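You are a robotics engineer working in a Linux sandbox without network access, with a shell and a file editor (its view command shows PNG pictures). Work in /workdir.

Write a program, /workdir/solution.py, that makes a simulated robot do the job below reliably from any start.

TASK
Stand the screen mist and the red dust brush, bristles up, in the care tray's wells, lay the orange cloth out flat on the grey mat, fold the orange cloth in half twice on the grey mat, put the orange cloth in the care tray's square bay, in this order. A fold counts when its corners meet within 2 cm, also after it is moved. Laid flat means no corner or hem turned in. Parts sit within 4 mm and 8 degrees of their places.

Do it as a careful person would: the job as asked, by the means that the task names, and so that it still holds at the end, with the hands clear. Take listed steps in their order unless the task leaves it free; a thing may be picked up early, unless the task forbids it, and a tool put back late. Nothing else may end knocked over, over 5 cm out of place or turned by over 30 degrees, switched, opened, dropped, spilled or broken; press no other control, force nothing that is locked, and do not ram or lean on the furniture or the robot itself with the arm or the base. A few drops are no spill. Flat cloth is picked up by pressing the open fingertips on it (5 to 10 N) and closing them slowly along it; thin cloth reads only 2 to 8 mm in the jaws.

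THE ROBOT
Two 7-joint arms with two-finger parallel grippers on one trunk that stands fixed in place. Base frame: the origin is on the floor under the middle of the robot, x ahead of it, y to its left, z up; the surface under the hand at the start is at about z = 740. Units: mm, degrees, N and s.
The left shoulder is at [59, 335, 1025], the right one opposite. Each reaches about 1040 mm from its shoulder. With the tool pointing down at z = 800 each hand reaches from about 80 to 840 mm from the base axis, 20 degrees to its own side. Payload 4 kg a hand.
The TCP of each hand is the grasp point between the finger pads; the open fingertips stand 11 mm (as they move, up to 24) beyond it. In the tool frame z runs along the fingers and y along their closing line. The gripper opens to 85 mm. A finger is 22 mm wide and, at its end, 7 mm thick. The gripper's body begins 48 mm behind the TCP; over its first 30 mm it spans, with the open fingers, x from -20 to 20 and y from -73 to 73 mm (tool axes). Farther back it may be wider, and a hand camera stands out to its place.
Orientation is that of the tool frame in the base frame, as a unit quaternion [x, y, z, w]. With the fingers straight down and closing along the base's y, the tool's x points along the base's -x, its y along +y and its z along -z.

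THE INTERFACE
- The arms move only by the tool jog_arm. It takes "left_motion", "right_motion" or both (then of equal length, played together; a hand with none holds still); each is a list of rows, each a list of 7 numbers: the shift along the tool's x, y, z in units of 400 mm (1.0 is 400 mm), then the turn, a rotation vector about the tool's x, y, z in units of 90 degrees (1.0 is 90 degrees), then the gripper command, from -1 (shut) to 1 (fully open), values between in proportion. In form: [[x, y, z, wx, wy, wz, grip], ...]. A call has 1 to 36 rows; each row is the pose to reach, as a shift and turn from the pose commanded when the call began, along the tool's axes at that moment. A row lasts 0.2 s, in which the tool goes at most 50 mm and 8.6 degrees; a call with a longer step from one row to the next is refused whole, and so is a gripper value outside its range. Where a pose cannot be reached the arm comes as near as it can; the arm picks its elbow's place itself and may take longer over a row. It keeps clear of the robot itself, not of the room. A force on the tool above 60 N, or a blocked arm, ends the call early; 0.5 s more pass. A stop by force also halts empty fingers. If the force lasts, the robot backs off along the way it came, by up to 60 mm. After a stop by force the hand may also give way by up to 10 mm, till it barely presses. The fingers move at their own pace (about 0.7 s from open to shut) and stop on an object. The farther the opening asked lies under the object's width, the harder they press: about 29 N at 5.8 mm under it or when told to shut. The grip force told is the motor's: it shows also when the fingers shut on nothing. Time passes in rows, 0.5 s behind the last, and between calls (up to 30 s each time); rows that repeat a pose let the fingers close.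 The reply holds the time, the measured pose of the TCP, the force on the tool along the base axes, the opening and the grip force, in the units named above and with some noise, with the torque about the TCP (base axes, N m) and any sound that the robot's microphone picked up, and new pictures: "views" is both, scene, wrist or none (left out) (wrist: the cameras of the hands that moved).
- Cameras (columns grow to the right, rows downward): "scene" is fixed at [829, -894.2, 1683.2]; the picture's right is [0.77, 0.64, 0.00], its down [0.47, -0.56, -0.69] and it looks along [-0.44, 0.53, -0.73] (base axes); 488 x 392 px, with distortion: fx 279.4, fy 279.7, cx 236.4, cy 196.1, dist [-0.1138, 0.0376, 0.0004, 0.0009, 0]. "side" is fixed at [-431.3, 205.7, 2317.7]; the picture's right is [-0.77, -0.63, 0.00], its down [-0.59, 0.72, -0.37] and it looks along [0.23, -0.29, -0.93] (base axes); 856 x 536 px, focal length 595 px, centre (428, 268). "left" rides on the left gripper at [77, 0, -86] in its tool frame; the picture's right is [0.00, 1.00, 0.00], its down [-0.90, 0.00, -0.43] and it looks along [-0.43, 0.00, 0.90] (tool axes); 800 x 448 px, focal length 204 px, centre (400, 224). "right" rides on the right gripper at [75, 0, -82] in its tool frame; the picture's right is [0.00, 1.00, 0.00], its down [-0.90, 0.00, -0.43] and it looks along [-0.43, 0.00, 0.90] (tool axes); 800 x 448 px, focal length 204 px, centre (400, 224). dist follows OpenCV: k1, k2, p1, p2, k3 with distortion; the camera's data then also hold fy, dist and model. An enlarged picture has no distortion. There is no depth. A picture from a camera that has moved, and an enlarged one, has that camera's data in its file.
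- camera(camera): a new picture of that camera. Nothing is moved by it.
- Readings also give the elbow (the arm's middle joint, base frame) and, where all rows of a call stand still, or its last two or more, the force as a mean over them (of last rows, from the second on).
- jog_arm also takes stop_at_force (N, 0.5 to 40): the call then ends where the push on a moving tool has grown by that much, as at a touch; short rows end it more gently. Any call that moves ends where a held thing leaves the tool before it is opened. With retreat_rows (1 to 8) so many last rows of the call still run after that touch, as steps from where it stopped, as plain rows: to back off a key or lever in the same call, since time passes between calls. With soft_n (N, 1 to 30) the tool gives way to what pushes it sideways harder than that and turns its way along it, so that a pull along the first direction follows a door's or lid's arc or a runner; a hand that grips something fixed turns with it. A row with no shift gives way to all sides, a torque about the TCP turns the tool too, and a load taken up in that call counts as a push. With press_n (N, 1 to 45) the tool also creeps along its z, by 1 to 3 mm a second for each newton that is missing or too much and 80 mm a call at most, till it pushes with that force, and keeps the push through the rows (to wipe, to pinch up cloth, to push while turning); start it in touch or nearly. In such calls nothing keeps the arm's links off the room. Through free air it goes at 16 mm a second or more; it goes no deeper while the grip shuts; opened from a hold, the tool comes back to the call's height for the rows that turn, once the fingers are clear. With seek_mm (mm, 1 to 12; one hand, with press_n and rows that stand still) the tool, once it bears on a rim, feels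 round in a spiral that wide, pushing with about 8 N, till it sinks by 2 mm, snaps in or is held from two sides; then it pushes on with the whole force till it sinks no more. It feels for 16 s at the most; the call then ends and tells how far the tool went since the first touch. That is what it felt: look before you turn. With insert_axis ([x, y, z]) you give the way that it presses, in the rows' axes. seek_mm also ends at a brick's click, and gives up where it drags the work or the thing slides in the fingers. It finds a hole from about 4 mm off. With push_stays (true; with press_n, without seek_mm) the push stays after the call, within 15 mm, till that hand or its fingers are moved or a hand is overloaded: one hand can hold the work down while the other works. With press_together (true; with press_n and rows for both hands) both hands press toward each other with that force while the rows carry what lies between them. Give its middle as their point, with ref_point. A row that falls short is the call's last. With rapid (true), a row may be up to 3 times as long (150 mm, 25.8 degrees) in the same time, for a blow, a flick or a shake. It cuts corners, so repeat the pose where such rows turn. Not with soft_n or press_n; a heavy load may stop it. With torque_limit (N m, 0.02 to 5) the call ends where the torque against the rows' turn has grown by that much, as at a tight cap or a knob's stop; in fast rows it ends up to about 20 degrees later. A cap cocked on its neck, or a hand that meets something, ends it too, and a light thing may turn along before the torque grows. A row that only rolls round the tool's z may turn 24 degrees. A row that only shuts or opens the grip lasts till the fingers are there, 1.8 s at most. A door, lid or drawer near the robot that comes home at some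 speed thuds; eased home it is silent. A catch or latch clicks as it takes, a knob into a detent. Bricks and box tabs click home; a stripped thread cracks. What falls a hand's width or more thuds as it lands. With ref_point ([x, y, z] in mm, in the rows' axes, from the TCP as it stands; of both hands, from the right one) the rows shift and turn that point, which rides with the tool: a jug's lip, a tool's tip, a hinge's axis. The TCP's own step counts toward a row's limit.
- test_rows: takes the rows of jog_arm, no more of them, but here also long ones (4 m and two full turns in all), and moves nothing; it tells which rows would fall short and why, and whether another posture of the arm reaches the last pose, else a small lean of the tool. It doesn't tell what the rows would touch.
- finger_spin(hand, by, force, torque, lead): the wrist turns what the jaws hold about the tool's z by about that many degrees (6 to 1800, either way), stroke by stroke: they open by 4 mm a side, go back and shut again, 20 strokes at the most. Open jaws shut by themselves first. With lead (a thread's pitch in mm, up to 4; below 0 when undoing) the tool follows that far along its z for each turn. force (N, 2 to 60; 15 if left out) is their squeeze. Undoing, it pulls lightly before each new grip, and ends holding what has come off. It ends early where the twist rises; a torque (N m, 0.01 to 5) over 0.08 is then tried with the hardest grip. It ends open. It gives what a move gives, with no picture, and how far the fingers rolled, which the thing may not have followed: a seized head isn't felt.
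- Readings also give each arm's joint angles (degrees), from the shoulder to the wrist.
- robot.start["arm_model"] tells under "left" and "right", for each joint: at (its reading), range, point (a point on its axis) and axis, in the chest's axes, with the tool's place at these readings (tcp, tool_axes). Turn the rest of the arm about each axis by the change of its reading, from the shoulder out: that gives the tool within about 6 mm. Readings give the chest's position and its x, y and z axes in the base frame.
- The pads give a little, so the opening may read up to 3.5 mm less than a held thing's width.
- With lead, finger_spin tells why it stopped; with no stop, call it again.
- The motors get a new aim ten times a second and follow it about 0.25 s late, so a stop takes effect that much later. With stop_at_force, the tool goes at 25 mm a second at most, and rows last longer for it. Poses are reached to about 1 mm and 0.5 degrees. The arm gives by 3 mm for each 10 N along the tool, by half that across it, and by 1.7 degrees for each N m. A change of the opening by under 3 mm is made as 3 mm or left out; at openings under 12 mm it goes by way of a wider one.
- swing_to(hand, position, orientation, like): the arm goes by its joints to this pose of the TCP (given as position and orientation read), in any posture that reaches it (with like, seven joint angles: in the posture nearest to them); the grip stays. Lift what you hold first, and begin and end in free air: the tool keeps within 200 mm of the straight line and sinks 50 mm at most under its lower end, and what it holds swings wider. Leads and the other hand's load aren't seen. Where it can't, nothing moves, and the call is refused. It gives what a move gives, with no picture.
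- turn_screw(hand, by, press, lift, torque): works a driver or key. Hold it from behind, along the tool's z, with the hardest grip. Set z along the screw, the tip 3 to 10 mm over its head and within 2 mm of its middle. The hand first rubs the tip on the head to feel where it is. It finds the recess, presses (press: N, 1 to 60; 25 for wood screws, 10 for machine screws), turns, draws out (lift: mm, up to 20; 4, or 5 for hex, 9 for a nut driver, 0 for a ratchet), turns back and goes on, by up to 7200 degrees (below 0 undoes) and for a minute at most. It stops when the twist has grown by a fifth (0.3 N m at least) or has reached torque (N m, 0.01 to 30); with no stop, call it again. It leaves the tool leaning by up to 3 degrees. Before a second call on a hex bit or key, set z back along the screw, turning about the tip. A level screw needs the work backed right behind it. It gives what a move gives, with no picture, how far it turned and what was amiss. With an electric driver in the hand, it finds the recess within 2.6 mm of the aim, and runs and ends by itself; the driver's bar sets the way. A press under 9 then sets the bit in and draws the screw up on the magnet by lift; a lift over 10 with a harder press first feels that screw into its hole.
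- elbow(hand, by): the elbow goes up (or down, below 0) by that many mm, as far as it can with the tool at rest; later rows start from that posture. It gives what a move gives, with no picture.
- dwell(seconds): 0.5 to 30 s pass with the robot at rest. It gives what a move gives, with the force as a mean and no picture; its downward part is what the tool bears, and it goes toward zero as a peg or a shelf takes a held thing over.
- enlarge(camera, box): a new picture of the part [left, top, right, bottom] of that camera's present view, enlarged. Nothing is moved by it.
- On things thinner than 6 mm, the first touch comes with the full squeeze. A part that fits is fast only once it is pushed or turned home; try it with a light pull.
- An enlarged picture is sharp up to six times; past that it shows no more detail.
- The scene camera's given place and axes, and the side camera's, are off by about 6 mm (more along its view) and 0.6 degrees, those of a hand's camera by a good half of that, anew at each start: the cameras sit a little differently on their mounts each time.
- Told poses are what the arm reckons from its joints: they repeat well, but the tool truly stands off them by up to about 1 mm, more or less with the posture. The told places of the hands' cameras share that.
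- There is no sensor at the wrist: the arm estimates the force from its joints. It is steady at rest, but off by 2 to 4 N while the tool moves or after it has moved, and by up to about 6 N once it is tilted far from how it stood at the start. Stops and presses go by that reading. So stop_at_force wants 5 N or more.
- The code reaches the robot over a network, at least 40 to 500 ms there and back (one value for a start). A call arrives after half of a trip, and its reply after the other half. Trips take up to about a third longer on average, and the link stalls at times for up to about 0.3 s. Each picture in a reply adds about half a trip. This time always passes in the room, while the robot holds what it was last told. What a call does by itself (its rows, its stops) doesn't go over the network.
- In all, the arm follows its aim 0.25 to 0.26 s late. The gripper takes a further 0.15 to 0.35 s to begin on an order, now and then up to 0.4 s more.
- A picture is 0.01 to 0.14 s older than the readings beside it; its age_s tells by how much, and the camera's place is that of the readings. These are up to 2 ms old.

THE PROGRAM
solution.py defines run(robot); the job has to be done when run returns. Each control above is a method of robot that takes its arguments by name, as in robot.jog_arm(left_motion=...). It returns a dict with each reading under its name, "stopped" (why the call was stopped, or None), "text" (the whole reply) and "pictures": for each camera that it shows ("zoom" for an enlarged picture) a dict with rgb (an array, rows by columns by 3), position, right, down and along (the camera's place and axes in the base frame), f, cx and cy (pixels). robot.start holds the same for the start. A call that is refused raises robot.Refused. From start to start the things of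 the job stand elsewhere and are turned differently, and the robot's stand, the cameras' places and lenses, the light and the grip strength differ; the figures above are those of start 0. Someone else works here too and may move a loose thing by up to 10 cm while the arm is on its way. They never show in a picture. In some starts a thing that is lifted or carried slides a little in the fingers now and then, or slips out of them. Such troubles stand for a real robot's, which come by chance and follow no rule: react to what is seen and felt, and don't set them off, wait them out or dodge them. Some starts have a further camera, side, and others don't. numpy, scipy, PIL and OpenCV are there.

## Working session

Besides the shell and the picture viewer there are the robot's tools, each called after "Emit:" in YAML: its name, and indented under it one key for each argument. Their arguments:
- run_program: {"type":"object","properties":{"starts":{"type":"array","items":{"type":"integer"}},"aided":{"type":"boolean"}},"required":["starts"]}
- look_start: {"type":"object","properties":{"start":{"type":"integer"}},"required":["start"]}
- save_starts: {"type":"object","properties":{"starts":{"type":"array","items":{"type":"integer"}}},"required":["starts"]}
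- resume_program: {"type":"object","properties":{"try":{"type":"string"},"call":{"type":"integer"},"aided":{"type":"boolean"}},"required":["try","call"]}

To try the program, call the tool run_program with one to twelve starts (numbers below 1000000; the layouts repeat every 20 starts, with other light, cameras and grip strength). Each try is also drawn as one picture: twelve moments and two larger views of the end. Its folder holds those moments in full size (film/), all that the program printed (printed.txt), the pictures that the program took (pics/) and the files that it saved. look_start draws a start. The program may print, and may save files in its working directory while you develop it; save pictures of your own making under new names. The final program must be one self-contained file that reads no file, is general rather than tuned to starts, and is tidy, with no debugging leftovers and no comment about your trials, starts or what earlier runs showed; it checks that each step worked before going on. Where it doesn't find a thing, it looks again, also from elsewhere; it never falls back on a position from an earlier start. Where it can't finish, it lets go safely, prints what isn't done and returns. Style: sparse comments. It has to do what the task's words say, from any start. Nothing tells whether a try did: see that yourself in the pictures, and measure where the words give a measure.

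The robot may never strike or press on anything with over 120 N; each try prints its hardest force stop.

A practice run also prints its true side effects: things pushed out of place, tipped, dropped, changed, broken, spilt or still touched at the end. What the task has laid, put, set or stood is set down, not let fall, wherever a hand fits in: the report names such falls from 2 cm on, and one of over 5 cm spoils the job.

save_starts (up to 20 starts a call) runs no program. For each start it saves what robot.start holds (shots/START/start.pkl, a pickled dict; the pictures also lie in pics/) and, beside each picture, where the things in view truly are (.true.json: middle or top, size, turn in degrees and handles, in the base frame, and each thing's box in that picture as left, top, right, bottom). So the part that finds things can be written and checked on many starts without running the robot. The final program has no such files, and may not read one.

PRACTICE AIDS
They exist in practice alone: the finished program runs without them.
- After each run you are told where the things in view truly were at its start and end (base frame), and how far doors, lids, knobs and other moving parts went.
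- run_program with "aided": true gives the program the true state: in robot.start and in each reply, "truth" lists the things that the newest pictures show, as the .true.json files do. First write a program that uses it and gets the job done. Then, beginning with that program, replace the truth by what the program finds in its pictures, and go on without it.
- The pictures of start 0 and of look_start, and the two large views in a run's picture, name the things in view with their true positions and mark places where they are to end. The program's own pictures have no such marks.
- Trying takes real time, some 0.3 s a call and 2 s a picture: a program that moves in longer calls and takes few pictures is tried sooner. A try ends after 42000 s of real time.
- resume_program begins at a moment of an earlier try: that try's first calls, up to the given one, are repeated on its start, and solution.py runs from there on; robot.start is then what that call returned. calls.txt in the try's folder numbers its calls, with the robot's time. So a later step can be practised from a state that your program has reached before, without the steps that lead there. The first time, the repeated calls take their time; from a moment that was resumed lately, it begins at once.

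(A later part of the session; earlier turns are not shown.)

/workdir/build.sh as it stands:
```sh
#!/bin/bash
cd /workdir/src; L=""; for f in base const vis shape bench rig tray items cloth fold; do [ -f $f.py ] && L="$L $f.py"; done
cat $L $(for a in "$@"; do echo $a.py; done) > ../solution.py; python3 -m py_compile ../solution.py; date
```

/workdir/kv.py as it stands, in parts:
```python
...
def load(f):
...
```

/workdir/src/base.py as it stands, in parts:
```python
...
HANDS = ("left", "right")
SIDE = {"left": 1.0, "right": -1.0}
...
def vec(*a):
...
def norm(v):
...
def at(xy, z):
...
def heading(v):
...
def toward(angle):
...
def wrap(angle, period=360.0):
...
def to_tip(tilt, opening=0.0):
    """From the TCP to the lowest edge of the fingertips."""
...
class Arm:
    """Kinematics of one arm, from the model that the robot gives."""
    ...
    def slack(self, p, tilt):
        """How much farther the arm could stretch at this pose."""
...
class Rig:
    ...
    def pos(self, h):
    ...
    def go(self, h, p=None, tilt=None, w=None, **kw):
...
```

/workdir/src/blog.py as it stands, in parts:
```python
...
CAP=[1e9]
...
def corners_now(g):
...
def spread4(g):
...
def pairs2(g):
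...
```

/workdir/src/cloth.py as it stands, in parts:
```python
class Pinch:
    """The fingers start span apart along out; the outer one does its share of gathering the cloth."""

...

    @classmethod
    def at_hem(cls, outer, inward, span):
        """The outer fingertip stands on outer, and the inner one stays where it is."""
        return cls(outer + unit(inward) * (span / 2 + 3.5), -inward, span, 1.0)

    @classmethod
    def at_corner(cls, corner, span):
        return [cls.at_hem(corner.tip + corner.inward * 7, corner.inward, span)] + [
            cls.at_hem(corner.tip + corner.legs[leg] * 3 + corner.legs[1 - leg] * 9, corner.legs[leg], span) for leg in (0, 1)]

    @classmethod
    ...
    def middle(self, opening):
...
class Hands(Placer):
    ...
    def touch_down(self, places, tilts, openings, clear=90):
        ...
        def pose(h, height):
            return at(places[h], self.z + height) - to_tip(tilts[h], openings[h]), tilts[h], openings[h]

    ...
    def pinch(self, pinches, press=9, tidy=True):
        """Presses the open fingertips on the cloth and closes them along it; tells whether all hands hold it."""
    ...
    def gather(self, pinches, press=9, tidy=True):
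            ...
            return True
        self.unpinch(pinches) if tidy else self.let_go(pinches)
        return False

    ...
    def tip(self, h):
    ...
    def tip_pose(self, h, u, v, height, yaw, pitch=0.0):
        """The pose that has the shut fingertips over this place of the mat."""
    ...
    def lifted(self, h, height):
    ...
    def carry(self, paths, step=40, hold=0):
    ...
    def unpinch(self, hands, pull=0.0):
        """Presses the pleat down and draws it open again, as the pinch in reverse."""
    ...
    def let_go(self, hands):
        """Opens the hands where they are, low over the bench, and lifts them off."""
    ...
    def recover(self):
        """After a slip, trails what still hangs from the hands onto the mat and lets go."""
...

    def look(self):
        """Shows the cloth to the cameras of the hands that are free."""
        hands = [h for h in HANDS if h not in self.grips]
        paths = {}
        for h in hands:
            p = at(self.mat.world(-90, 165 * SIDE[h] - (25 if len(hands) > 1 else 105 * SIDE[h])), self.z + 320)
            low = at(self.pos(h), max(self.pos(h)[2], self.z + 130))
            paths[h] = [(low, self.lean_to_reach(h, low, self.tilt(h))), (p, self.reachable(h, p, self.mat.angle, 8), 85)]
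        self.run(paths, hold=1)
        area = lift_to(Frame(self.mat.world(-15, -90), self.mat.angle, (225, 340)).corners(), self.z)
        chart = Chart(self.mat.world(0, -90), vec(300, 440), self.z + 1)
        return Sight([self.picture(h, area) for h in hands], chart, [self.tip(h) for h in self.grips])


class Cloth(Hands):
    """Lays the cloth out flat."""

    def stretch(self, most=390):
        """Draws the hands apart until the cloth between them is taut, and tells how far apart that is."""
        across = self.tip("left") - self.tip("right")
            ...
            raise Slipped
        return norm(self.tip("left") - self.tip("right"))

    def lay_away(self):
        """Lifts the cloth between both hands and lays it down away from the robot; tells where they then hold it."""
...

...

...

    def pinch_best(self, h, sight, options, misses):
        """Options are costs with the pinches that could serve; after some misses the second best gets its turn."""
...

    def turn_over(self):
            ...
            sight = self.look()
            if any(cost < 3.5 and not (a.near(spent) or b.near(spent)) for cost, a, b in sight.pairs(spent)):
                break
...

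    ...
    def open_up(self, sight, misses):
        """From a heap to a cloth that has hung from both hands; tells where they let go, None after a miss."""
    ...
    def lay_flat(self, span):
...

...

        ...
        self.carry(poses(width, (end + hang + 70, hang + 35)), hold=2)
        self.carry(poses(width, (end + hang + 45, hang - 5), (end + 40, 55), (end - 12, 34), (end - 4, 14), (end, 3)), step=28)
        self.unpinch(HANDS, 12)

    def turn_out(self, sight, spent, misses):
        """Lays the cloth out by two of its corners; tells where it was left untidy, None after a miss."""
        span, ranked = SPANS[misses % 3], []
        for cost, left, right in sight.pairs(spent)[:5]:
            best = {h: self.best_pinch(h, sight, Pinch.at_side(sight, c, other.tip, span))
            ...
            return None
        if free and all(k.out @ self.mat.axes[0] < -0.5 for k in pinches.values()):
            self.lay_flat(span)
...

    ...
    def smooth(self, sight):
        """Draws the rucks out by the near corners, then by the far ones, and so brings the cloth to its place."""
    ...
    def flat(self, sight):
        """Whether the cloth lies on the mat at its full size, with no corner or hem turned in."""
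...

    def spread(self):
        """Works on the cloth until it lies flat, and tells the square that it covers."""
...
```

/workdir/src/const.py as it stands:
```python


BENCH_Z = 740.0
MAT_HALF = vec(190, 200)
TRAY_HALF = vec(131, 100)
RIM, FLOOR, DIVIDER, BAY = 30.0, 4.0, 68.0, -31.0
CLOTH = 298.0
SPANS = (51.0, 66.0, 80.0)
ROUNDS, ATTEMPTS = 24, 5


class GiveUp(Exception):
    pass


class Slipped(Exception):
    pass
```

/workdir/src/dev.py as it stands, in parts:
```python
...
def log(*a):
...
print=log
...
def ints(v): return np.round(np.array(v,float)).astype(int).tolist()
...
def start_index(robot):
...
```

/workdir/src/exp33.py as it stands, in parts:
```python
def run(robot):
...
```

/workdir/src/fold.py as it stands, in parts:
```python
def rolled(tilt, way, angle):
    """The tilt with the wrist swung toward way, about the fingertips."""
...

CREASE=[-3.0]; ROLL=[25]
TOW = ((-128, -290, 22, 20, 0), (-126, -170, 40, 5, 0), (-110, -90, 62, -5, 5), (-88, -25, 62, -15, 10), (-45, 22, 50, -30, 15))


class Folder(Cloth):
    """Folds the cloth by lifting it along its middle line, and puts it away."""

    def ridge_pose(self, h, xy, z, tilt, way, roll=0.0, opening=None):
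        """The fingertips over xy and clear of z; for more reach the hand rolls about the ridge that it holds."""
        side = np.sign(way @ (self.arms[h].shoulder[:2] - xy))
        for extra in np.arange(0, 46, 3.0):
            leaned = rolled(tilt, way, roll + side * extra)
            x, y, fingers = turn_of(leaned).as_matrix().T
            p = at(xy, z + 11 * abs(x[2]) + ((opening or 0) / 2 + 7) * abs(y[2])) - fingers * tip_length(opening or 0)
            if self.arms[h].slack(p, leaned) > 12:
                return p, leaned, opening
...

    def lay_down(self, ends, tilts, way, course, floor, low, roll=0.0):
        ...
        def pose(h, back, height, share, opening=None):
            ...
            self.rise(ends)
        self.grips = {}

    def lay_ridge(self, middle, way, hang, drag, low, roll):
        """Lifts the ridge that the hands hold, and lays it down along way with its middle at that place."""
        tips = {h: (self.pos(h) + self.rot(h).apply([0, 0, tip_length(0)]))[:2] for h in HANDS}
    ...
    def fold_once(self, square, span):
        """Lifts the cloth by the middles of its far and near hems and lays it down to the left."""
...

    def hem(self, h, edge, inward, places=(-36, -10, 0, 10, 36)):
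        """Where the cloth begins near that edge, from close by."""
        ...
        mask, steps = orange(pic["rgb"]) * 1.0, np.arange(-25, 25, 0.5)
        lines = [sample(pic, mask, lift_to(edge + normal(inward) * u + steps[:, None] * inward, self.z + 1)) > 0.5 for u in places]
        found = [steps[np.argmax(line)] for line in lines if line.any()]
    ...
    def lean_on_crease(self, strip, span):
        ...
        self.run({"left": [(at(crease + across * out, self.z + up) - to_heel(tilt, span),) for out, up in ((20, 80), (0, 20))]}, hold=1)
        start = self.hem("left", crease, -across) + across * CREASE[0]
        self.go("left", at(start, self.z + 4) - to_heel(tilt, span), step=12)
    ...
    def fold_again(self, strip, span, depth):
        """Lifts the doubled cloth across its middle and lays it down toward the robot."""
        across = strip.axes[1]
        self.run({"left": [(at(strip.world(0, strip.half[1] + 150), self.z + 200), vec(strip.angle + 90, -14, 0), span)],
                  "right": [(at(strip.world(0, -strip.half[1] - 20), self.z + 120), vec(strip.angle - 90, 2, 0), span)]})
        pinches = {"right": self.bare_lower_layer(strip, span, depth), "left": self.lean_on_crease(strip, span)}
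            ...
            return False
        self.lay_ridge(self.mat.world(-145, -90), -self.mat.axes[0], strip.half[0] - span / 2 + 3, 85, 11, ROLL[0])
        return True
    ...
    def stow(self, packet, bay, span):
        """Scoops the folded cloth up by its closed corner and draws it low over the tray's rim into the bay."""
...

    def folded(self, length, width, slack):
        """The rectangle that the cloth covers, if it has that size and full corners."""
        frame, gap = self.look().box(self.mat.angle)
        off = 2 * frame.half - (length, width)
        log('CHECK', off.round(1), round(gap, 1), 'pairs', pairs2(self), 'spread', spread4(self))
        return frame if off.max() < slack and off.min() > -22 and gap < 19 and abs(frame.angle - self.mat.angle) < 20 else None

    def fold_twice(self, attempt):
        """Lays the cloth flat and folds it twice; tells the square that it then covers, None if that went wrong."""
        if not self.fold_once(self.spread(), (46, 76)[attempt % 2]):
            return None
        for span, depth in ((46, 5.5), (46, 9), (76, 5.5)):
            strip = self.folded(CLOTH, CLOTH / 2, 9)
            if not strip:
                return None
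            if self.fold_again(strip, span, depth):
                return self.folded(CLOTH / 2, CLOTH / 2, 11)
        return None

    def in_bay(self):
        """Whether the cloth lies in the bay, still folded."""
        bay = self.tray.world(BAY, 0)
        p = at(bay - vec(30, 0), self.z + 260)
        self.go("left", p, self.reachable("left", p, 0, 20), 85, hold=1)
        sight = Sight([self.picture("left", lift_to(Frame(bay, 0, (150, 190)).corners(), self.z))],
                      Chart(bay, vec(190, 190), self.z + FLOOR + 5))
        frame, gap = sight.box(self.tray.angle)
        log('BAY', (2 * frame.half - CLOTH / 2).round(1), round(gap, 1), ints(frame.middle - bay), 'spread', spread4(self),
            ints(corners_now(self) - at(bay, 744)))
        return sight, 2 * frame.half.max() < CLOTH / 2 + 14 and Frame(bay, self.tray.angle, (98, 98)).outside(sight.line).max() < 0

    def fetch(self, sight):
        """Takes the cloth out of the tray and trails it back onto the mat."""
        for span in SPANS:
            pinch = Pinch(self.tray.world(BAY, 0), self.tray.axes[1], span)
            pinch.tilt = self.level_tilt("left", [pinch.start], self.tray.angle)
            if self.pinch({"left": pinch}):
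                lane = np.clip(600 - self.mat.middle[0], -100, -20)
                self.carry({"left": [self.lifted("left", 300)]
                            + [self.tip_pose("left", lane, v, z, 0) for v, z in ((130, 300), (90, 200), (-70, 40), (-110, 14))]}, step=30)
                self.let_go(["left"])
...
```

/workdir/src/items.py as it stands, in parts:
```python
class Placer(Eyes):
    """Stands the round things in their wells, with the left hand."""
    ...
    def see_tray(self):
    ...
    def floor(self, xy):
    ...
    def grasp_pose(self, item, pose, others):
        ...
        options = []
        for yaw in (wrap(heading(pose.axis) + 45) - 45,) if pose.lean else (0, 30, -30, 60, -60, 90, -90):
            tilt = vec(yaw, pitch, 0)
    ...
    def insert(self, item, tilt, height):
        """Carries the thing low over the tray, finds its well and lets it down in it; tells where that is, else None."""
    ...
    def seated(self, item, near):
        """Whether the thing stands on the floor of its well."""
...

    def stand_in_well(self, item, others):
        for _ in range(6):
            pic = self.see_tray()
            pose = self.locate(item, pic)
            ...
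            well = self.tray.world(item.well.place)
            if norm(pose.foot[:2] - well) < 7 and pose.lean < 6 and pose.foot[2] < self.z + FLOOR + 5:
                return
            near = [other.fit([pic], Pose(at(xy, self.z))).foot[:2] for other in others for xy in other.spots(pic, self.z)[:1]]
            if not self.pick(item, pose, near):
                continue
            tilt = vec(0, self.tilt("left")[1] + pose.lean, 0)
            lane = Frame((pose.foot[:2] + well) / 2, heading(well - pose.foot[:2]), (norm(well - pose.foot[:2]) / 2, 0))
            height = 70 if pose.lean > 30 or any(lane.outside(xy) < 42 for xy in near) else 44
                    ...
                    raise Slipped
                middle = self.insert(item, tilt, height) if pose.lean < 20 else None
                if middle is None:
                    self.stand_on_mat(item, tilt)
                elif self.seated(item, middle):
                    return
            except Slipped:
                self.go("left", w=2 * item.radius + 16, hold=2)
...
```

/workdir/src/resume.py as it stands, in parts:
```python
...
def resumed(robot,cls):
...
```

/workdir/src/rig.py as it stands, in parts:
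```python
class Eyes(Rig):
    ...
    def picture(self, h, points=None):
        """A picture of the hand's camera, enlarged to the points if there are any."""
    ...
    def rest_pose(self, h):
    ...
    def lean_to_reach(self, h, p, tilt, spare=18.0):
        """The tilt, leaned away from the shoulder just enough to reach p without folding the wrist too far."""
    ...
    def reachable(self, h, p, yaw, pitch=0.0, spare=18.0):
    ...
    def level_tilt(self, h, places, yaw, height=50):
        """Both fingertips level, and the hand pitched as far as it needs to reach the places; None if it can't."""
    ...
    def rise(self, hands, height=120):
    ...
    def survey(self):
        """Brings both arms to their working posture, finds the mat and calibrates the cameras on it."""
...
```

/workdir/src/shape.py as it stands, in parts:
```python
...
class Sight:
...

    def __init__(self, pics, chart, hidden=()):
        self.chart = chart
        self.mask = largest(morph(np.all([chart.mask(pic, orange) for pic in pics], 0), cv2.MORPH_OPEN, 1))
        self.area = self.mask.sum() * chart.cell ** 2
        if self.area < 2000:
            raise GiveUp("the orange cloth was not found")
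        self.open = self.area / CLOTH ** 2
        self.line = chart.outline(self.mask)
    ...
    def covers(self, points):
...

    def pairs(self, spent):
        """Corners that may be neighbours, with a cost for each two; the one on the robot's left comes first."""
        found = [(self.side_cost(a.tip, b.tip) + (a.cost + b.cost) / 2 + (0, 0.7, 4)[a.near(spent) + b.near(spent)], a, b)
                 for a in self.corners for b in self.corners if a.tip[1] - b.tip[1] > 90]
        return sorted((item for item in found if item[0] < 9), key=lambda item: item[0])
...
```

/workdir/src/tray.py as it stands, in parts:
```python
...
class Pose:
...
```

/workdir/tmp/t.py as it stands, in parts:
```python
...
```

```bash
cd /workdir && cp -r src tmp/src_before_069 && python3 - <<'E'
import re
def sub(f,a,b):
    s=open(f).read(); assert s.count(a)==1,(f,a,s.count(a)); open(f,'w').write(s.replace(a,b))
c='src/cloth.py'
sub(c,"""        self.grips = {}

    def aim(""","""        self.grips = {}
        self.taut = CLOTH

    def aim(""")
sub(c,"return at(places[h], self.z + height) - to_tip(tilts[h], openings[h])","return at(places[h], self.floor(places[h]) + height) - to_tip(tilts[h], openings[h])")
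sub(c,"""        self.unpinch(pinches) if tidy else self.let_go(pinches)
""","""        if tidy:
            self.unpinch(pinches)
        else:
            self.let_go(pinches)
""")
s=open(c).read()
a=s.index("    def look(self):"); b=s.index("class Cloth(")
s=s[:a]+'''    def look(self):
        """Shows the cloth to the cameras of the hands that are free, if need be from several places."""
        hands = [h for h in HANDS if h not in self.grips]
        for shift in (vec(0, 0), vec(40, -200), vec(0, 200), vec(-100, 0)):
            view, paths = Frame(self.mat.world(shift), self.mat.angle), {}
            for h in hands:
                p = at(view.world(-90, 165 * SIDE[h] - (25 if len(hands) > 1 else 105 * SIDE[h])), self.z + 320)
                low = at(self.pos(h), max(self.pos(h)[2], self.z + 130))
                paths[h] = [(low, self.lean_to_reach(h, low, self.tilt(h))), (p, self.reachable(h, p, view.angle, 8), 85)]
            self.run(paths, hold=1)
            area = lift_to(Frame(view.world(-15, -90), view.angle, (225, 340)).corners(), self.z)
            sight = Sight.of([self.picture(h, area) for h in hands], Chart(view.world(0, -90), vec(300, 440), self.z + 1),
                             [self.tip(h) for h in self.grips])
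            if sight:
                return sight
        raise GiveUp("the orange cloth was not found")


'''+s[b:]
a=s.index("    def lay_away(self):"); b=s.index("    def pinch_best(")
s=s[:a]+'''    def lay_away(self, slant=0):
        """Lifts the cloth between both hands and lays it down away from the robot; tells where they then hold it."""
        across = self.tip("left")[:2] - self.tip("right")[:2]
        yaws = {h: self.tilt(h)[0] + wrap(self.mat.angle + 90 - heading(across)) for h in HANDS}

        def poses(width, slant, *places):
            lane = Frame((0, min(0.0, 150 - width / 2) - 0.6 * slant), slant)
            return {h: [self.tip_pose(h, *lane.world(u, SIDE[h] * width / 2), z, np.clip(yaws[h] + slant, -100, 100))
                        for u, z in places] for h in HANDS}

        high = poses(max(norm(across), 190), 0, (-90, 315), (-150, 315))
        self.carry({h: [self.lifted(h, 170)] + high[h] for h in HANDS}, hold=1)
        width = self.stretch() - 8
        hang = 265 if width < 300 else 215
        end = np.clip(750 - self.mat.middle[0], hang - 180, 115)
        if slant:
            self.carry(poses(width, slant / 2, (-150, 320)))
            self.carry(poses(width, slant, (end - hang - 15, 320)), hold=1)
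        self.carry(poses(width, slant, (end - hang, hang), (end - 50, 50), (end, 14)), step=32)
        return [self.tip(h)[:2] for h in HANDS]

'''+s[b:]
a=s.index("    def spread(self):")
s=s[:a]+'''    def smoothed(self, sight):
        """Smooths a cloth that is all but flat, as long as that helps."""
        for _ in range(2):
            square, gap = sight.box(self.mat.angle)
            if self.flat(sight) or sight.open < 0.76 or gap > 60 or square.half.min() < 120 or abs(square.angle - self.mat.angle) > 15:
                break
            before, sight = sight, self.smooth(sight)
            if sight.open < before.open + 0.015:
                break
        return sight

    def spread(self):
        """Works on the cloth until it lies flat, and tells the square that it covers."""
        misses = stalls = slant = was = 0
        spent = []
        for _ in range(ROUNDS):
            sight = self.look() if spent else self.smoothed(self.look())
            if self.flat(sight):
                return sight.box(self.mat.angle)[0]
            if not misses:
                # A side hem that is turned in stays clamped in the pinches until the cloth gets a quarter turn.
                stalls = stalls + 1 if not slant and 0.55 < sight.open < was + 0.05 else 0
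                across, was = toward(self.mat.angle + (slant or 90)), sight.open
                slant = SLANT * (stalls + (self.taut < 264) > 1)
            try:
                done = self.turn_out(sight, spent, across, slant, misses) if sight.open > 0.3 else self.open_up(sight, misses)
            except Slipped:
                self.recover()
                done = []
            misses, spent = (misses + 1, spent) if done is None else (0, done)
            slant *= done != []
        raise GiveUp("the orange cloth does not lie flat")
'''
open(c,'w').write(s)
sub(c,"""        return norm(self.tip("left") - self.tip("right"))

    def lay_away""","""        self.taut = norm(self.tip("left") - self.tip("right"))
        return self.taut

    def lay_away""")
sub(c,"in sight.pairs(spent)):","in sight.pairs(spent, self.mat.axes[1])):")
sub(c,"def turn_out(self, sight, spent, misses):","def turn_out(self, sight, spent, across, slant, misses):")
sub(c,"in sight.pairs(spent)[:5]:","in sight.pairs(spent, across)[:5]:")
sub(c,"""        if free and all(k.out""","""        if slant:
            spent = self.lay_away(slant)
            self.let_go(HANDS)
            return spent
        if free and all(k.out""")
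sub(c,"""(end + 40, 55), (end - 12, 34), (end - 4, 14), (end, 3)), step=28)
""","""(end + 40, 55), (end - 12, 34), (end - 4, 16)), step=28)
        self.carry(poses(width, (end, 7)), step=10)
""")
h='src/shape.py'
sub(h,'''    def __init__(self, pics, chart, hidden=()):
        self.chart = chart
        self.mask = largest(morph(np.all([chart.mask(pic, orange) for pic in pics], 0), cv2.MORPH_OPEN, 1))
        self.area = self.mask.sum() * chart.cell ** 2
        if self.area < 2000:
            raise GiveUp("the orange cloth was not found")
''','''    @classmethod
    def of(cls, pics, chart, hidden=()):
        """None where the pictures don't show the cloth."""
        mask = largest(morph(np.all([chart.mask(pic, orange) for pic in pics], 0), cv2.MORPH_OPEN, 1))
        return cls(pics, chart, mask, hidden) if mask.sum() * chart.cell ** 2 > 2000 else None

    def __init__(self, pics, chart, mask, hidden):
        self.chart, self.mask = chart, mask
        self.area = mask.sum() * chart.cell ** 2
''')
sub(h,"def pairs(self, spent):","def pairs(self, spent, across):")
sub(h,"the one on the robot's left comes first","the one farther along across comes first")
sub(h,"if a.tip[1] - b.tip[1] > 90]","if (a.tip - b.tip) @ across > 90]")
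sub('src/const.py',"ROUNDS, ATTEMPTS = 24, 5","SLANT = 50\nROUNDS, ATTEMPTS = 24, 5")

i='src/items.py'
s=open(i).read(); s=re.sub(r"\n *log\('(AT GRIP|SHORT|SOUGHT|SEATED|LOCATED)'.*","",s); open(i,'w').write(s)
sub(i,"(0, 30, -30, 60, -60, 90, -90)","(0, 15, -15, 28, -28, 60, -60, 90, -90)")
sub(i,"""            tilt = vec(0, self.tilt("left")[1] + pose.lean, 0)
""","""            yaw, pitch, _ = self.tilt("left")
            direct = pose.lean < 20 and abs(yaw) < 35
            tilt = vec(np.clip(0.3 * yaw, -8, 8) if direct or pose.lean else yaw, pitch + pose.lean, 0)
""")
sub(i,"if pose.lean < 20 else None","if direct else None")

f='src/fold.py'
s=open(f).read()
s=s.replace("CREASE=[-3.0]; ROLL=[25]\n","").replace("across * CREASE[0]","across * -3").replace(" + across * -3"," - across * 3").replace("ROLL[0]","25")
a=s.index("TOW = "); b=s.index("class Folder")
s=s[:a].rstrip()+"\n\n\n"+s[b:]
s=s.replace("def hem(self, h, edge, inward, places=(-36, -10, 0, 10, 36)):","def hem(self, h, edge, inward):").replace(" > 0.5 for u in places]"," > 0.5\n                 for u in (-36, -10, 0, 10, 36)]")
a=s.index("    def folded(")
s=s[:a]+'''    def folded(self, length, width, slack):
        """The rectangle that the cloth covers, if it has that size and full corners."""
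        frame, gap = self.look().box(self.mat.angle)
        off = 2 * frame.half - (length, width)
        return frame if off.max() < slack and off.min() > -22 and gap < 19 and abs(frame.angle - self.mat.angle) < 20 else None

    def fold_twice(self, attempt):
        """Lays the cloth flat and folds it twice; tells whether the hands got through with that."""
        if not self.fold_once(self.spread(), (46, 60)[attempt % 2]):
            return False
        for depth in (5.5, 9):
            strip = self.folded(CLOTH, CLOTH / 2, 9)
            if not strip:
                return False
            if self.fold_again(strip, 46, depth):
                return True
        return False

    def look_into(self, bay):
        p = at(bay.world(-30, 0), self.z + 260)
        self.go("left", p, self.reachable("left", p, bay.angle, 20), 85, hold=1)
        pic = self.picture("left", lift_to(bay.corners(80), self.z))
        return Sight.of([pic], Chart(bay.middle, vec(190, 190), self.z + FLOOR + 5))

    def in_bay(self, bay):
        """Whether the cloth lies in the bay, still folded."""
        sight = self.look_into(bay)
        return bool(sight) and sight.box(bay.angle)[0].half.max() < CLOTH / 4 + 7 and bay.outside(sight.line).max() < 4

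    def fetch(self, bay):
        """Takes cloth that lies in the bay out of it and trails it back onto the mat."""
        places = bay.world(np.array([(0, 0), (0, -30), (-40, 0), (0, 30), (-40, -30), (25, 0), (-40, 30)]))
        for span in SPANS:
            sight = self.look_into(bay)
            covered = [p for p in places if sight and sight.covers(Frame(p, bay.angle, (5, span / 2)).corners()).all()]
            if not covered:
                return
            if self.pinch({"left": Pinch(covered[0], bay.axes[1], span, tilt=self.level_tilt("left", covered[:1], bay.angle))}):
                lane = np.clip(600 - self.mat.middle[0], -100, -20)
                course = ((130, 300), (90, 200), (-70, 40), (-110, 14))
                self.carry({"left": [self.lifted("left", 300)] + [self.tip_pose("left", lane, v, z, 0) for v, z in course]}, step=30)
                self.let_go(["left"])
                return

    def put_away(self):
        """Tells whether the folded cloth got into the bay as it should."""
        self.see_tray()
        bay = Frame(self.tray.world(BAY, 0), self.mat.angle + wrap(self.tray.angle - self.mat.angle, 90), BAY_HALF)
        for span in (52, 66, 52):
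            packet = self.folded(CLOTH / 2, CLOTH / 2, 11)
            if not packet:
                break
            try:
                if not self.stow(packet, bay, span):
                    continue
            except Slipped:
                self.let_go(["left"])
            if self.in_bay(bay):
                return True
            self.fetch(bay)
        return False

    def fold_and_stow(self):
        for attempt in range(ATTEMPTS):
            try:
                if self.fold_twice(attempt) and self.put_away():
                    return
            except Slipped:
                self.recover()
        raise GiveUp("the orange cloth is not folded in the bay")
'''
open(f,'w').write(s)
sub('src/const.py',"CLOTH = 298.0","BAY_HALF = vec(95, 95)\nCLOTH = 298.0")
sub('src/const.py',"SLANT = 50\n","SLANT = 50\n# The folded cloth's way into the bay: place in the bay's frame, height, yaw and pitch.\nTOW = ((-128, -290, 22, 20, 0), (-126, -170, 40, 5, 0), (-110, -90, 62, -5, 5), (-88, -25, 62, -15, 10), (-45, 22, 50, -30, 15))\n")
open('src/blog.py','a').write('''
_folded=Folder.folded
def _fd(self,length,width,slack):
    r=_folded(self,length,width,slack); fr,gap=LAST[0].box(self.mat.angle)
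    log('CHECK',bool(r),(2*fr.half-(length,width)).round(1),round(gap,1),'pairs',pairs2(self),'spread',spread4(self),(corners_now(self)-corners_now(self).mean(0)).round().astype(int).tolist() if length<200 else ''); return r
Folder.folded=_fd
LAST=[None]
_of=Sight.of.__func__
def _of2(cls,*a,**k):
    LAST[0]=_of(cls,*a,**k); return LAST[0]
Sight.of=classmethod(_of2)
_inbay=Folder.in_bay
def _ib(self,bay):
    r=_inbay(self,bay)
    if LAST[0]:
        fr,gap=LAST[0].box(bay.angle)
        log('BAY',r,(2*fr.half-CLOTH/2).round(1),round(gap,1),ints(fr.middle-bay.middle),round(fr.angle),'out %.1f'%bay.outside(LAST[0].line).max(),'spread',spread4(self),ints(corners_now(self)-at(bay.middle,744)))
    return r
Folder.in_bay=_ib
def _show(cls,name,fmt):
    f=getattr(cls,name)
    def wrapped(self,*a,**k):
        r=f(self,*a,**k); log(fmt(self,r,*a,**k)); return r
    setattr(cls,name,wrapped)
_show(Placer,'locate',lambda g,r,*a:f'LOCATED {r.foot.round(1)} {r.lean:.0f} {r.match:.2f}')
_show(Placer,'lower',lambda g,r,*a:f'SHORT {r:.1f}')
_show(Placer,'seated',lambda g,r,*a:f'SEATED {r}')
_show(Cloth,'lay_away',lambda g,r,slant=0:f'SLANT {slant}' if slant else '')
''')
E
grep -n "def largest" -A8 src/vis.py; cat src/exp33.py; sed -n '/def stow/,/return True/p' src/fold.py; cat src/tray.py | tail -50
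```

```text
67:def largest(mask):
68-    labels, count = ndimage.label(mask)
69-    return labels == 1 + np.argmax(np.bincount(labels.ravel())[1:]) if count else mask
70-
71-
72-def hull_of(mask):
73-    out = np.zeros(mask.shape, np.uint8)
74-    if mask.any():
75-        cv2.fillConvexPoly(out, cv2.convexHull(cv2.findNonZero(mask.astype(np.uint8))), 1)

def run(robot):
    g=resumed(robot,Folder)
    strip=Frame((517.5,8),1.3,(149.8,74))
    if g.fold_again(strip,46,5.5):
        packet=g.folded(CLOTH/2,CLOTH/2,14)
        if packet:
            g.tray=Frame((536.7,313.8),0,TRAY_HALF)
            if g.stow(packet,Frame(g.tray.world(BAY,0),0),52): g.in_bay()
    def stow(self, packet, bay, span):
        """Scoops the folded cloth up by its closed corner and draws it low over the tray's rim into the bay."""
        out = unit(packet.axes[1] - packet.axes[0])
        pinch = Pinch.at_hem(packet.world(-packet.half[0], packet.half[1]) + out * 3, -out, span)
        pinch.tilt = vec(packet.angle + 45, 0, 0)
        self.go("right", *self.rest_pose("right"))
        if not self.pinch({"left": pinch}):
            return False
        for u, v, height, yaw, pitch in TOW:
            self.carry({"left": [self.ridge_pose("left", bay.world(u, v), self.z + height, vec(bay.angle + yaw, pitch, 0), out)]}, step=20)
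        way = unit(bay.axes[0] + bay.axes[1])
        self.lay_down({"left": bay.world(35, 54)}, {"left": vec(bay.angle - 45, 15, 0)}, way, [(12, 22, 0)], self.z + FLOOR, 9)
        return True
                    cv2.fillConvexPoly(layer, hull, 255 * (other is test), cv2.LINE_AA, 4)
        return layers

    def fit(self, pics, pose, free=2, sunk=0.0):
        """The pose nearby that explains the pictures best; 2 free values shift it on its level, 5 also lift and tip it."""
        pics = [cropped(pic, pose.box(self.height, self.radius + 30)) for pic in pics]
        worth = [{test: (test(pic["rgb"]) - np.float32(0.5)) * (1 if test is self.colour else 0.4)
                  for *_, test in self.parts if test} for pic in pics]
        tips = np.linalg.svd(pose.axis[None])[2][1:]

        def moved(x):
            x = np.r_[x, 0, 0, 0][:5]
            axis = unit(pose.axis + x[3:] @ tips / 30)
            return Pose(pose.foot + x[:3] + (pose.axis - axis) * self.height / 2, axis)

        def cost(x):
            return -sum(cv2.multiply(layer, gain[test], dtype=cv2.CV_32F).sum() * (norm(pose.foot - pic["position"]) / pic["f"]) ** 2
                        for pic, gain in zip(pics, worth) for test, layer in self.paint(pic, moved(x), sunk).items())

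        x = minimise(cost, minimise(cost, np.zeros(free), np.full(free, 6.0)), np.full(free, 1.5))
        best = moved(x)
        best.match = 1.0
        for pic, gain in zip(pics, worth):
            layers = self.paint(pic, best, sunk)
            drawn, seen = layers[self.colour] > 127, gain[self.colour] > 0
            found = sum(((layer > 127) & (gain[test] > 0)).sum() for test, layer in layers.items())
            best.match = min(best.match, found / max(sum((layer > 127).sum() for layer in layers.values()), 30),
                             1.3 * (drawn & seen).sum() / max(seen.sum(), drawn.sum(), 10))
        return best

    def spots(self, pic, z):
        """Where the largest patches of the thing's colour lie over the bench."""
        chart = Chart(pic["position"], vec(420, 420), z + self.grip * 0.6, 1.5)
        bench = morph(hull_of(morph(chart.mask(pic, green), cv2.MORPH_OPEN, 4)), cv2.MORPH_DILATE, 25)
        labels, count = ndimage.label(morph(chart.mask(pic, self.colour) & bench, cv2.MORPH_CLOSE, 1))
        areas = np.bincount(labels.ravel(), minlength=count + 1)[1:] * chart.cell ** 2
        return [chart.xy[labels == i + 1].mean(0) for i in np.argsort(-areas)[:6] if 40 < areas[i] < 5000]


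def cropped(pic, points):
    uv, size = project(pic, points), np.array(pic["rgb"].shape[1::-1])
    low = np.clip(uv.min(0), 0, size - 8).astype(int)
    high = np.clip(uv.max(0), low + 8, size).astype(int)
    return dict(pic, rgb=pic["rgb"][low[1]:high[1], low[0]:high[0]], cx=pic["cx"] - low[0], cy=pic["cy"] - low[1])


MIST = Item("screen mist", teal, [(0, 15, 19, 19, None), (15, 46, 19, 19, grey), (46, 59, 19, 19, teal), (59, 68, 18.5, 11, teal),
                                  (68, 91, 9.5, 9, grey)], 45, Well((98.5, 58), 29.5, 19.4, 23.8))
BRUSH = Item("red dust brush", red, [(0, 29, 11.8, 11.8, red), (29, 36, 12, 12, None), (36, 54, 12, 13, black)],
             33, Well((98.5, -58), 17, 12.7, 16.6))
```

```bash
cd /workdir && cat > src/main.py <<'E'


class Job(Folder):

    def __init__(self, robot):
        super().__init__(robot)
        self.wells = {}
        self.undone = ["the screen mist in its well", "the red dust brush in its well", "the orange cloth folded in the bay"]

    def stand_items(self):
        """Stands each thing in its well, unless it is seen there."""
        for item, other in ((MIST, BRUSH), (BRUSH, MIST)):
            if item not in self.wells or not self.seated(item, self.wells[item]):
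                self.wells[item] = self.stand_in_well(item, [other])

    def work(self):
        self.survey()
        self.go("right", *self.rest_pose("right"))
        self.stand_items()
        self.fold_and_stow()
        self.stand_items()

    def clear_hands(self):
        """Sets down what the hands still hold and takes them up and away."""
        if self.grips:
            self.recover()
        self.rise(HANDS, 200)
        self.run({h: [(*self.rest_pose(h), 85)] for h in HANDS})


def run(robot):
    job = Job(robot)
    try:
        job.work()
    except GiveUp as trouble:
        print("Not done:", trouble)
    job.clear_hands()
E
python3 - <<'E'
def sub(f,a,b):
    s=open(f).read(); assert s.count(a)==1,(f,a,s.count(a)); open(f,'w').write(s.replace(a,b))
i='/workdir/src/items.py'
sub(i,"""    def stand_in_well(self, item, others):
""","""    def stand_in_well(self, item, others):
        \"\"\"Tells where the well is that the thing then stands in.\"\"\"
""")
sub(i,"""self.z + FLOOR + 5:
                return
""","""self.z + FLOOR + 5:
                return pose.foot[:2]
""")
sub(i,"""                elif self.seated(item, middle):
                    return
""","""                elif self.seated(item, middle):
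                    return middle
""")
m='/workdir/src/main.py'
sub(m,"""        self.undone = ["the screen mist in its well", "the red dust brush in its well", "the orange cloth folded in the bay"]
""","")
E
sed -i 's/items cloth fold; do/items cloth fold main; do/' build.sh
cat > src/exp33.py <<'E'

def run(robot):
    g=resumed(robot,Folder)
    strip=Frame((517.5,8),1.3,(149.8,74))
    if g.fold_again(strip,46,5.5):
        log('PUT',g.put_away())
E
cat > src/exp22.py <<'E'

_siw=Placer.stand_in_well
def _siw2(self,item,others):
    WHAT[0]=item.name; r=_siw(self,item,others); log(item.name.split()[-1].upper(),'DONE'); WHAT[0]='orange cloth'; return r
Placer.stand_in_well=_siw2
_show(Job,'work',lambda g,r:'ALL DONE %d'%g.now['time_s'])
CAP[0]=600
E
./build.sh dev resume blog exp33 guard; grep -n "__init__\|Folder(" src/resume.py | cut -c1-200
```

```text
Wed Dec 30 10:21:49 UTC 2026
```

Emit:
resume_program:
  try: "052_start61"
  call: 131
  aided: true

```text
start 61: the program ran to its end; ended at 302 s after 18 calls; force stops 0; side effects: microfibre is still touched; picture: runs/069_start61/film.png
truly, at the start (base frame, mm): screen mist middle [346.0, 287.0, 785.0], turned -65.0 degrees; red dust brush middle [365.0, 223.0, 768.0], turned 102.0 degrees; orange cloth middle [401.0, -263.0, 764.0], its own corners [[405.0, -269.0, 740.0], [388.0, -363.0, 741.0], [408.0, -234.0, 778.0], [436.0, -170.0, 741.0]], 23% lying open; grey mat top [518.0, 5.0, 740.0], turned -90.0 degrees; care tray's square bay top [507.0, 315.0, 744.0], turned -90.0 degrees; care tray middle [538.0, 315.0, 755.0], turned -90.0 degrees; white charging lead middle [617.0, -360.0, 742.0]
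truly, at the end (base frame, mm): screen mist middle [637.0, 373.0, 789.0], turned -65.0 degrees; red dust brush middle [637.0, 256.0, 772.0], turned 102.0 degrees; orange cloth middle [461.0, -84.0, 754.0], its own corners [[527.0, -130.0, 749.0], [527.0, -149.0, 741.0], [532.0, -157.0, 742.0], [535.0, -149.0, 747.0]], 23% lying open; grey mat top [518.0, 5.0, 740.0], turned -90.0 degrees; care tray's square bay top [507.0, 315.0, 744.0], turned -90.0 degrees; white charging lead middle [617.0, -360.0, 742.0]; small flat plug middle [716.0, -334.0, 744.0], turned -90.0 degrees; care tray middle [538.0, 315.0, 755.0], turned -90.0 degrees; black charging lead middle [618.0, -484.0, 742.0]; wide plug middle [717.0, -386.0, 744.0], turned -90.0 degrees; round pin plug middle [720.0, -458.0, 744.0], turned -90.0 degrees
```

```bash
cd /workdir; R=$(ls runs | tail -1); echo $R; cut -c1-200 runs/$R/log.txt | grep -vE 'enla|came' | tail -32; python3 kv.py 3 500 "runs/$R/k*look_r.pkl" "runs/$R/k*look_into*.pkl" || python3 kv.py 3 500 "$R/k*look_r.pkl" "$R/k*look_into*.pkl"
```

```text
069_start61
#10 280.0s/159 jog_ fold_again | l [516,74,764] [91,-14,0] w46.2 F[-1,1,6] T-0.31 r0.2 | r [520,-59,764] [-88,-22,0] w45.9 F[-1,-1,7] T0.25 r-0.1 C[[664,-62,743],[372,-65,745],[367,-64,741],[666,-62,7
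#11 288.5s/305 jog_ gather<fold_again | l [517,73,767] [91,-14,0] w5.5 F[-1,-1,8] T-0.19 r0.2 | r [519,-59,767] [-88,-23,0] w2.2 F[0,-2,7] T0.03 r0.0 C[[642,-59,747],[393,-62,744],[388,-64,741],[646,-
#12 290.3s/342 jog_ gather<fold_again | l [516,74,783] [91,-14,0] w1.9 F[0,-2,-1] | r [519,-60,783] [-88,-22,0] w1.9 F[0,2,0] C[[635,-52,745],[397,-58,744],[391,-61,741],[643,-60,744]] 0.42
#13 291.9s/372 jog_ stretch<fold_again | l [516,75,784] [91,-14,0] w1.9 F[-2,-4,1] | r [519,-60,783] [-88,-22,0] w1.9 F[-1,3,1] C[[633,-52,745],[397,-58,744],[391,-60,741],[642,-59,744]] 0.42 STOP sto
>> stretch 140.54
#14 293.2s/398 jog_ carry<fold_again | l [516,74,818] [91,-14,0] w1.9 F[-2,-3,-1] | r [519,-60,818] [-88,-22,0] w1.9 F[-1,2,0] C[[619,-50,742],[412,-59,743],[406,-61,741],[630,-59,744]] 0.36
>> left_behind 0.0
#16 295.3s/436 jog_ carry<lay_ridge | l [516,74,902] [91,-14,0] w1.9 F[0,0,0] | r [518,-59,902] [-89,-22,0] w1.9 F[2,0,0] C[[571,-37,771],[512,-57,752],[529,-65,747],[552,-52,752]] 0.11
#17 297.6s/475 jog_ carry<lay_down | l [623,-21,925] [90,-14,0] w1.9 F[0,-1,0] | r [623,-154,926] [-90,-22,0] w1.9 F[-1,0,0] C[[674,-134,793],[610,-151,774],[617,-158,770],[654,-148,774]] 0.11
#18 301.6s/550 jog_ carry<lay_down | l [399,-21,796] [90,-14,-23] w1.9 F[1,0,0] | r [405,-155,798] [-90,-22,22] w1.9 F[2,3,-1] C[[527,-130,749],[527,-149,741],[532,-156,742],[535,-149,747]] 0.23 !! ri
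CRASH Traceback (most recent call last):
  File "solution.py", line 1724, in run
    try: _run(robot)
         ~~~~^^^^^^^
  File "solution.py", line 1719, in run
    if g.fold_again(strip,46,5.5):
       ~~~~~~~~~~~~^^^^^^^^^^^^^^
  File "solution.py", line 1645, in wrapped
    r=f(self,*a,**k); log('>>',name,r if isinstance(r,(bool,type(None))) else round(r,2) if isinstance(r,float) else '')
  File "solution.py", line 1444, in fold_again
    self.lay_ridge(self.mat.world(-145, -90), -self.mat.axes[0], strip.half[0] - span / 2 + 3, 85, 11, 25)
    ~~~~~~~~~~~~~~^^^^^^^^^^^^^^^^^^^^^^^^^^^^^^^^^^^^^^^^^^^^^^^^^^^^^^^^^^^^^^^^^^^^^^^^^^^^^^^^^^^^^^^^
  File "solution.py", line 1385, in lay_ridge
    self.lay_down({h: middle + half * SIDE[h] for h in HANDS}, tilts, way, course, self.z, low, roll)
    ~~~~~~~~~~~~~^^^^^^^^^^^^^^^^^^^^^^^^^^^^^^^^^^^^^^^^^^^^^^^^^^^^^^^^^^^^^^^^^^^^^^^^^^^^^^^^^^^^
  File "solution.py", line 1367, in lay_down
    self.carry({h: [pose(h, *point) for point in course[1:] + [(0, low, 1)]] for h in ends}, step=20)
    ~~~~~~~~~~^^^^^^^^^^^^^^^^^^^^^^^^^^^^^^^^^^^^^^^^^^^^^^^^^^^^^^^^^^^^^^^^^^^^^^^^^^^^^^^^^^^^^^^
  File "solution.py", line 1087, in carry
    raise Slipped
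<run_path>.Slipped
Traceback (most recent call last):
  File "/workdir/kv.py", line 25, in <module>
    cv2.imwrite('/workdir/tmp/a.png',mont([marked(load(f)) for f in fs],int(sys.argv[1]),int(sys.argv[2]),[label(f) for f in fs]))
                                     ~~~~^^^^^^^^^^^^^^^^^^^^^^^^^^^^^^^^^^^^^^^^^^^^^^^^^^^^^^^^^^^^^^^^^^^^^^^^^^^^^^^^^^^^^^^^
  File "/workdir/mont.py", line 10, in mont
    H=max(i.shape[0] for i in out);W=max(i.shape[1] for i in out)
ValueError: max() iterable argument is empty
Traceback (most recent call last):
  File "/workdir/kv.py", line 25, in <module>
    cv2.imwrite('/workdir/tmp/a.png',mont([marked(load(f)) for f in fs],int(sys.argv[1]),int(sys.argv[2]),[label(f) for f in fs]))
                                     ~~~~^^^^^^^^^^^^^^^^^^^^^^^^^^^^^^^^^^^^^^^^^^^^^^^^^^^^^^^^^^^^^^^^^^^^^^^^^^^^^^^^^^^^^^^^
  File "/workdir/mont.py", line 10, in mont
    H=max(i.shape[0] for i in out);W=max(i.shape[1] for i in out)
ValueError: max() iterable argument is empty
```

```bash
cd /workdir; grep '^#18' runs/069_start61/log.txt | sed 's/.*!!/!!/'; grep -E '^#(1[5-9]|2[0-4])' runs/068_start61/log.txt | cut -c1-220 | head -3;  grep -E 'lay_down' runs/06[2-7]_start*/log.txt | cut -c1-230 | tail -9
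```

```text
!! right hand out of reach,approached as far as the arm can: row 15 (row 15: joint 4 at its end (1 is at the shoulder); short by 5.0 mm and 1.0 degrees)
#15 Nones/346 came left_behind<fold_again C[[630,-58,743],[412,-65,743],[407,-66,741],[631,-60,742]] 0.41
#16 296.1s/373 jog_ carry<lay_ridge | l [516,76,902] [91,-14,0] w1.9 F[0,-2,-1] | r [518,-60,901] [-89,-22,0] w3.3 F[0,1,1] C[[530,-54,750],[505,-63,758],[513,-63,746],[527,-57,746]] 0.09
#17 298.2s/399 jog_ carry<lay_down | l [624,-20,925] [90,-14,0] w1.9 F[0,-2,0] | r [623,-156,925] [-90,-22,0] w3.3 F[0,2,0] C[[627,-149,773],[609,-158,781],[616,-158,769],[626,-152,769]] 0.08
runs/065_start61/log.txt:#27 324.6s/629 jog_ carry<lay_down | l [594,226,975] [45,0,0] w3.0 F[-2,-1,-1] C[[629,183,800],[559,195,785],[573,192,775],[613,206,785]] 0.11
runs/065_start61/log.txt:#28 328.7s/676 jog_ carry<lay_down | l [460,358,780] [45,0,-30] w3.0 F[0,-2,1] C[[570,227,755],[518,208,780],[542,213,781],[573,223,749]] 0.27
runs/065_start61/log.txt:#29 331.8s/693 jog_ lay_down<stow | l [430,389,841] [45,0,-30] w40.3 F[1,-1,1] C[[571,227,756],[519,207,778],[541,213,780],[574,225,748]] 0.28
runs/066_start61/log.txt:#12 329.0s/548 jog_ carry<lay_down | l [511,188,877] [0,0,0] w1.9 F[-1,0,-1] C[[438,156,747],[451,120,741],[606,11,742],[588,22,750]] 0.27
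runs/066_start61/log.txt:#13 332.3s/583 jog_ carry<lay_down | l [510,358,778] [0,0,-30] w1.9 F[0,-3,2] C[[429,242,746],[440,214,771],[609,119,741],[556,144,741]] 0.36
runs/066_start61/log.txt:#14 335.4s/596 jog_ lay_down<stow | l [510,402,843] [0,0,-30] w40.3 F[1,1,0] C[[429,242,746],[440,214,771],[609,119,741],[555,144,741]] 0.37
runs/067_start61/log.txt:#14 327.5s/265 jog_ carry<lay_down | l [506,272,821] [0,0,-6] w4.8 F[-1,0,0] C[[573,169,744],[502,71,741],[507,72,741],[577,170,744]] 0.27
runs/067_start61/log.txt:#15 329.5s/300 jog_ carry<lay_down | l [505,356,778] [0,0,-30] w4.4 F[1,-1,2] C[[572,235,761],[484,140,741],[490,142,742],[574,235,760]] 0.27
runs/067_start61/log.txt:#16 332.7s/324 jog_ lay_down<stow | l [505,401,842] [0,0,-30] w40.3 F[0,-2,1] C[[572,236,760],[484,141,741],[490,142,742],[574,235,759]] 0.28
```

```bash
cd /workdir && for f in runs/05[2-9]_start*/log.txt runs/06*_start*/log.txt; do grep -h -B3 -A6 '>> fold_again True' $f | grep -E 'lay_down<lay_ridge' | sed "s|^|$(echo $f | cut -d/ -f2) |" | sed -E 's/ #.*(l \[[^]]*\]).*(r \[[^]]*\]).*C/ \1 \2 C/' | cut -c1-160; done; python3 - <<'E'
import pickle,sys,numpy as np
sys.path.insert(0,'/workdir')
exec(open('/workdir/src/base.py').read())
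st=pickle.load(open('/workdir/shots/61/start.pkl','rb'))
a=Arm(st,'right'); print(a.range, a.length,a.hand_length)
print(norm(a.points[3]-a.points[1]),norm(a.points[5]-a.points[3]))
for p,t in(((405,-155,798),(-90,-22,22)),((373,-157,775),(-90,-22,0)),((399,-21,796),(90,-14,-23))):
    print(a.length-a.slack(vec(*p),t))
E
```

```text
052_start61 l [468,72,831] r [468,-68,832] C[[639,-70,744],[624,-67,741],[638,-69,742],[641,-67,744]] 0.27
052_start69 l [470,118,831] r [471,-13,831] C[[681,85,741],[636,3,741],[642,-2,742],[700,113,745]] 0.31
052_start74 l [538,68,830] r [538,-63,831] C[[707,-46,741],[731,80,743],[745,-17,741],[709,-69,741]] 0.33
063_start61 l [468,76,832] r [468,-72,832] C[[637,-52,745],[602,-98,741],[615,-102,741],[638,-49,745]] 0.3
068_start61 l [322,-21,831] r [323,-155,832] C[[499,-151,746],[485,-153,741],[497,-151,741],[501,-149,746]] 0.26
[[-175.  175.]
 [-126.  126.]
 [-175.  175.]
 [   2.  145.]
 [-175.  175.]
 [-117.  117.]
 [-175.  175.]] 735.295625299297 309.5000646203588
420.8250614254793 314.47056387381764
249.9902009363119
322.1391478473706
450.72999231036454
```

```bash
cd /workdir && python3 - <<'E'
def sub(f,a,b):
    s=open(f).read(); assert s.count(a)==1,(f,a,s.count(a)); open(f,'w').write(s.replace(a,b))
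f='src/fold.py'
sub(f,"""        side = np.sign(way @ (self.arms[h].shoulder[:2] - xy))
        for extra in np.arange(0, 46, 3.0):
            leaned = rolled(tilt, way, roll + side * extra)
""","""        for extra in sorted(range(-45, 46, 3), key=abs):
            leaned = rolled(tilt, way, roll + extra)
""")
sub(f,"if self.arms[h].slack(p, leaned) > 12:","if 12 < self.arms[h].slack(p, leaned) < self.arms[h].length - 262:")
sub(f,"85, 11, 25)","85, 11, ROLL[0])")
sub(f,"""        across = strip.axes[1]
        self.run({"left": [(at(strip""","""        across = strip.axes[1]
        strip = Frame(strip.world(SHIFT[0], 0), strip.angle, strip.half)
        self.run({"left": [(at(strip""")
sub(f,"class Folder(","ROLL=[25]; SHIFT=[0]\nclass Folder(")
E
cat >> src/exp22.py <<'E'
_run22=run
def run(robot):
    if start_index(robot)%2: ROLL[0]=8; SHIFT[0]=3
    log('VAR',ROLL,SHIFT)
    _run22(robot)
E
./build.sh dev blog exp22 guard; cat t.py 2>/dev/null | head -30; cat src/t.py; ls
```

```text
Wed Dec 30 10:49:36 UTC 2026

def run(robot):
    import os
    g=Folder(robot); g.survey(); m=g.mat; g.see_tray(); bay=Frame(m.world(-11,310),m.angle,(95,95))
    s=g.look(); g.open_up(s,0); s=g.look()
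    import builtins; P=builtins.print
    P('tug'); g.smooth(s); P('turn'); g.turn_out(s,[],0); P('away'); g.turn_out(s,[c.tip for c in s.corners if c.tip[0]<m.middle[0]],0)
    P('fold1',g.fold_once(Frame(m.world(g.centre(),0),0,(149,149)),46))
    g.folded(298,149,9); Folder.left_behind=lambda *a:0; P('fold2',g.fold_again(Frame(m.world(g.centre(),3),0,(149,75)),46,5))
    g.look(); P('stow',g.put_away(Frame(m.world(np.clip(520-m.middle[0],-130,0)+55,0),0,(75,75))))
__pycache__
build.sh
feat.py
kv.py
lb.py
lib.py
mkresume.py
mock.py
mont.py
pics
runs
shots
show.sh
solution.py
src
start0
story.py
summ.py
tmp
tv.py
```

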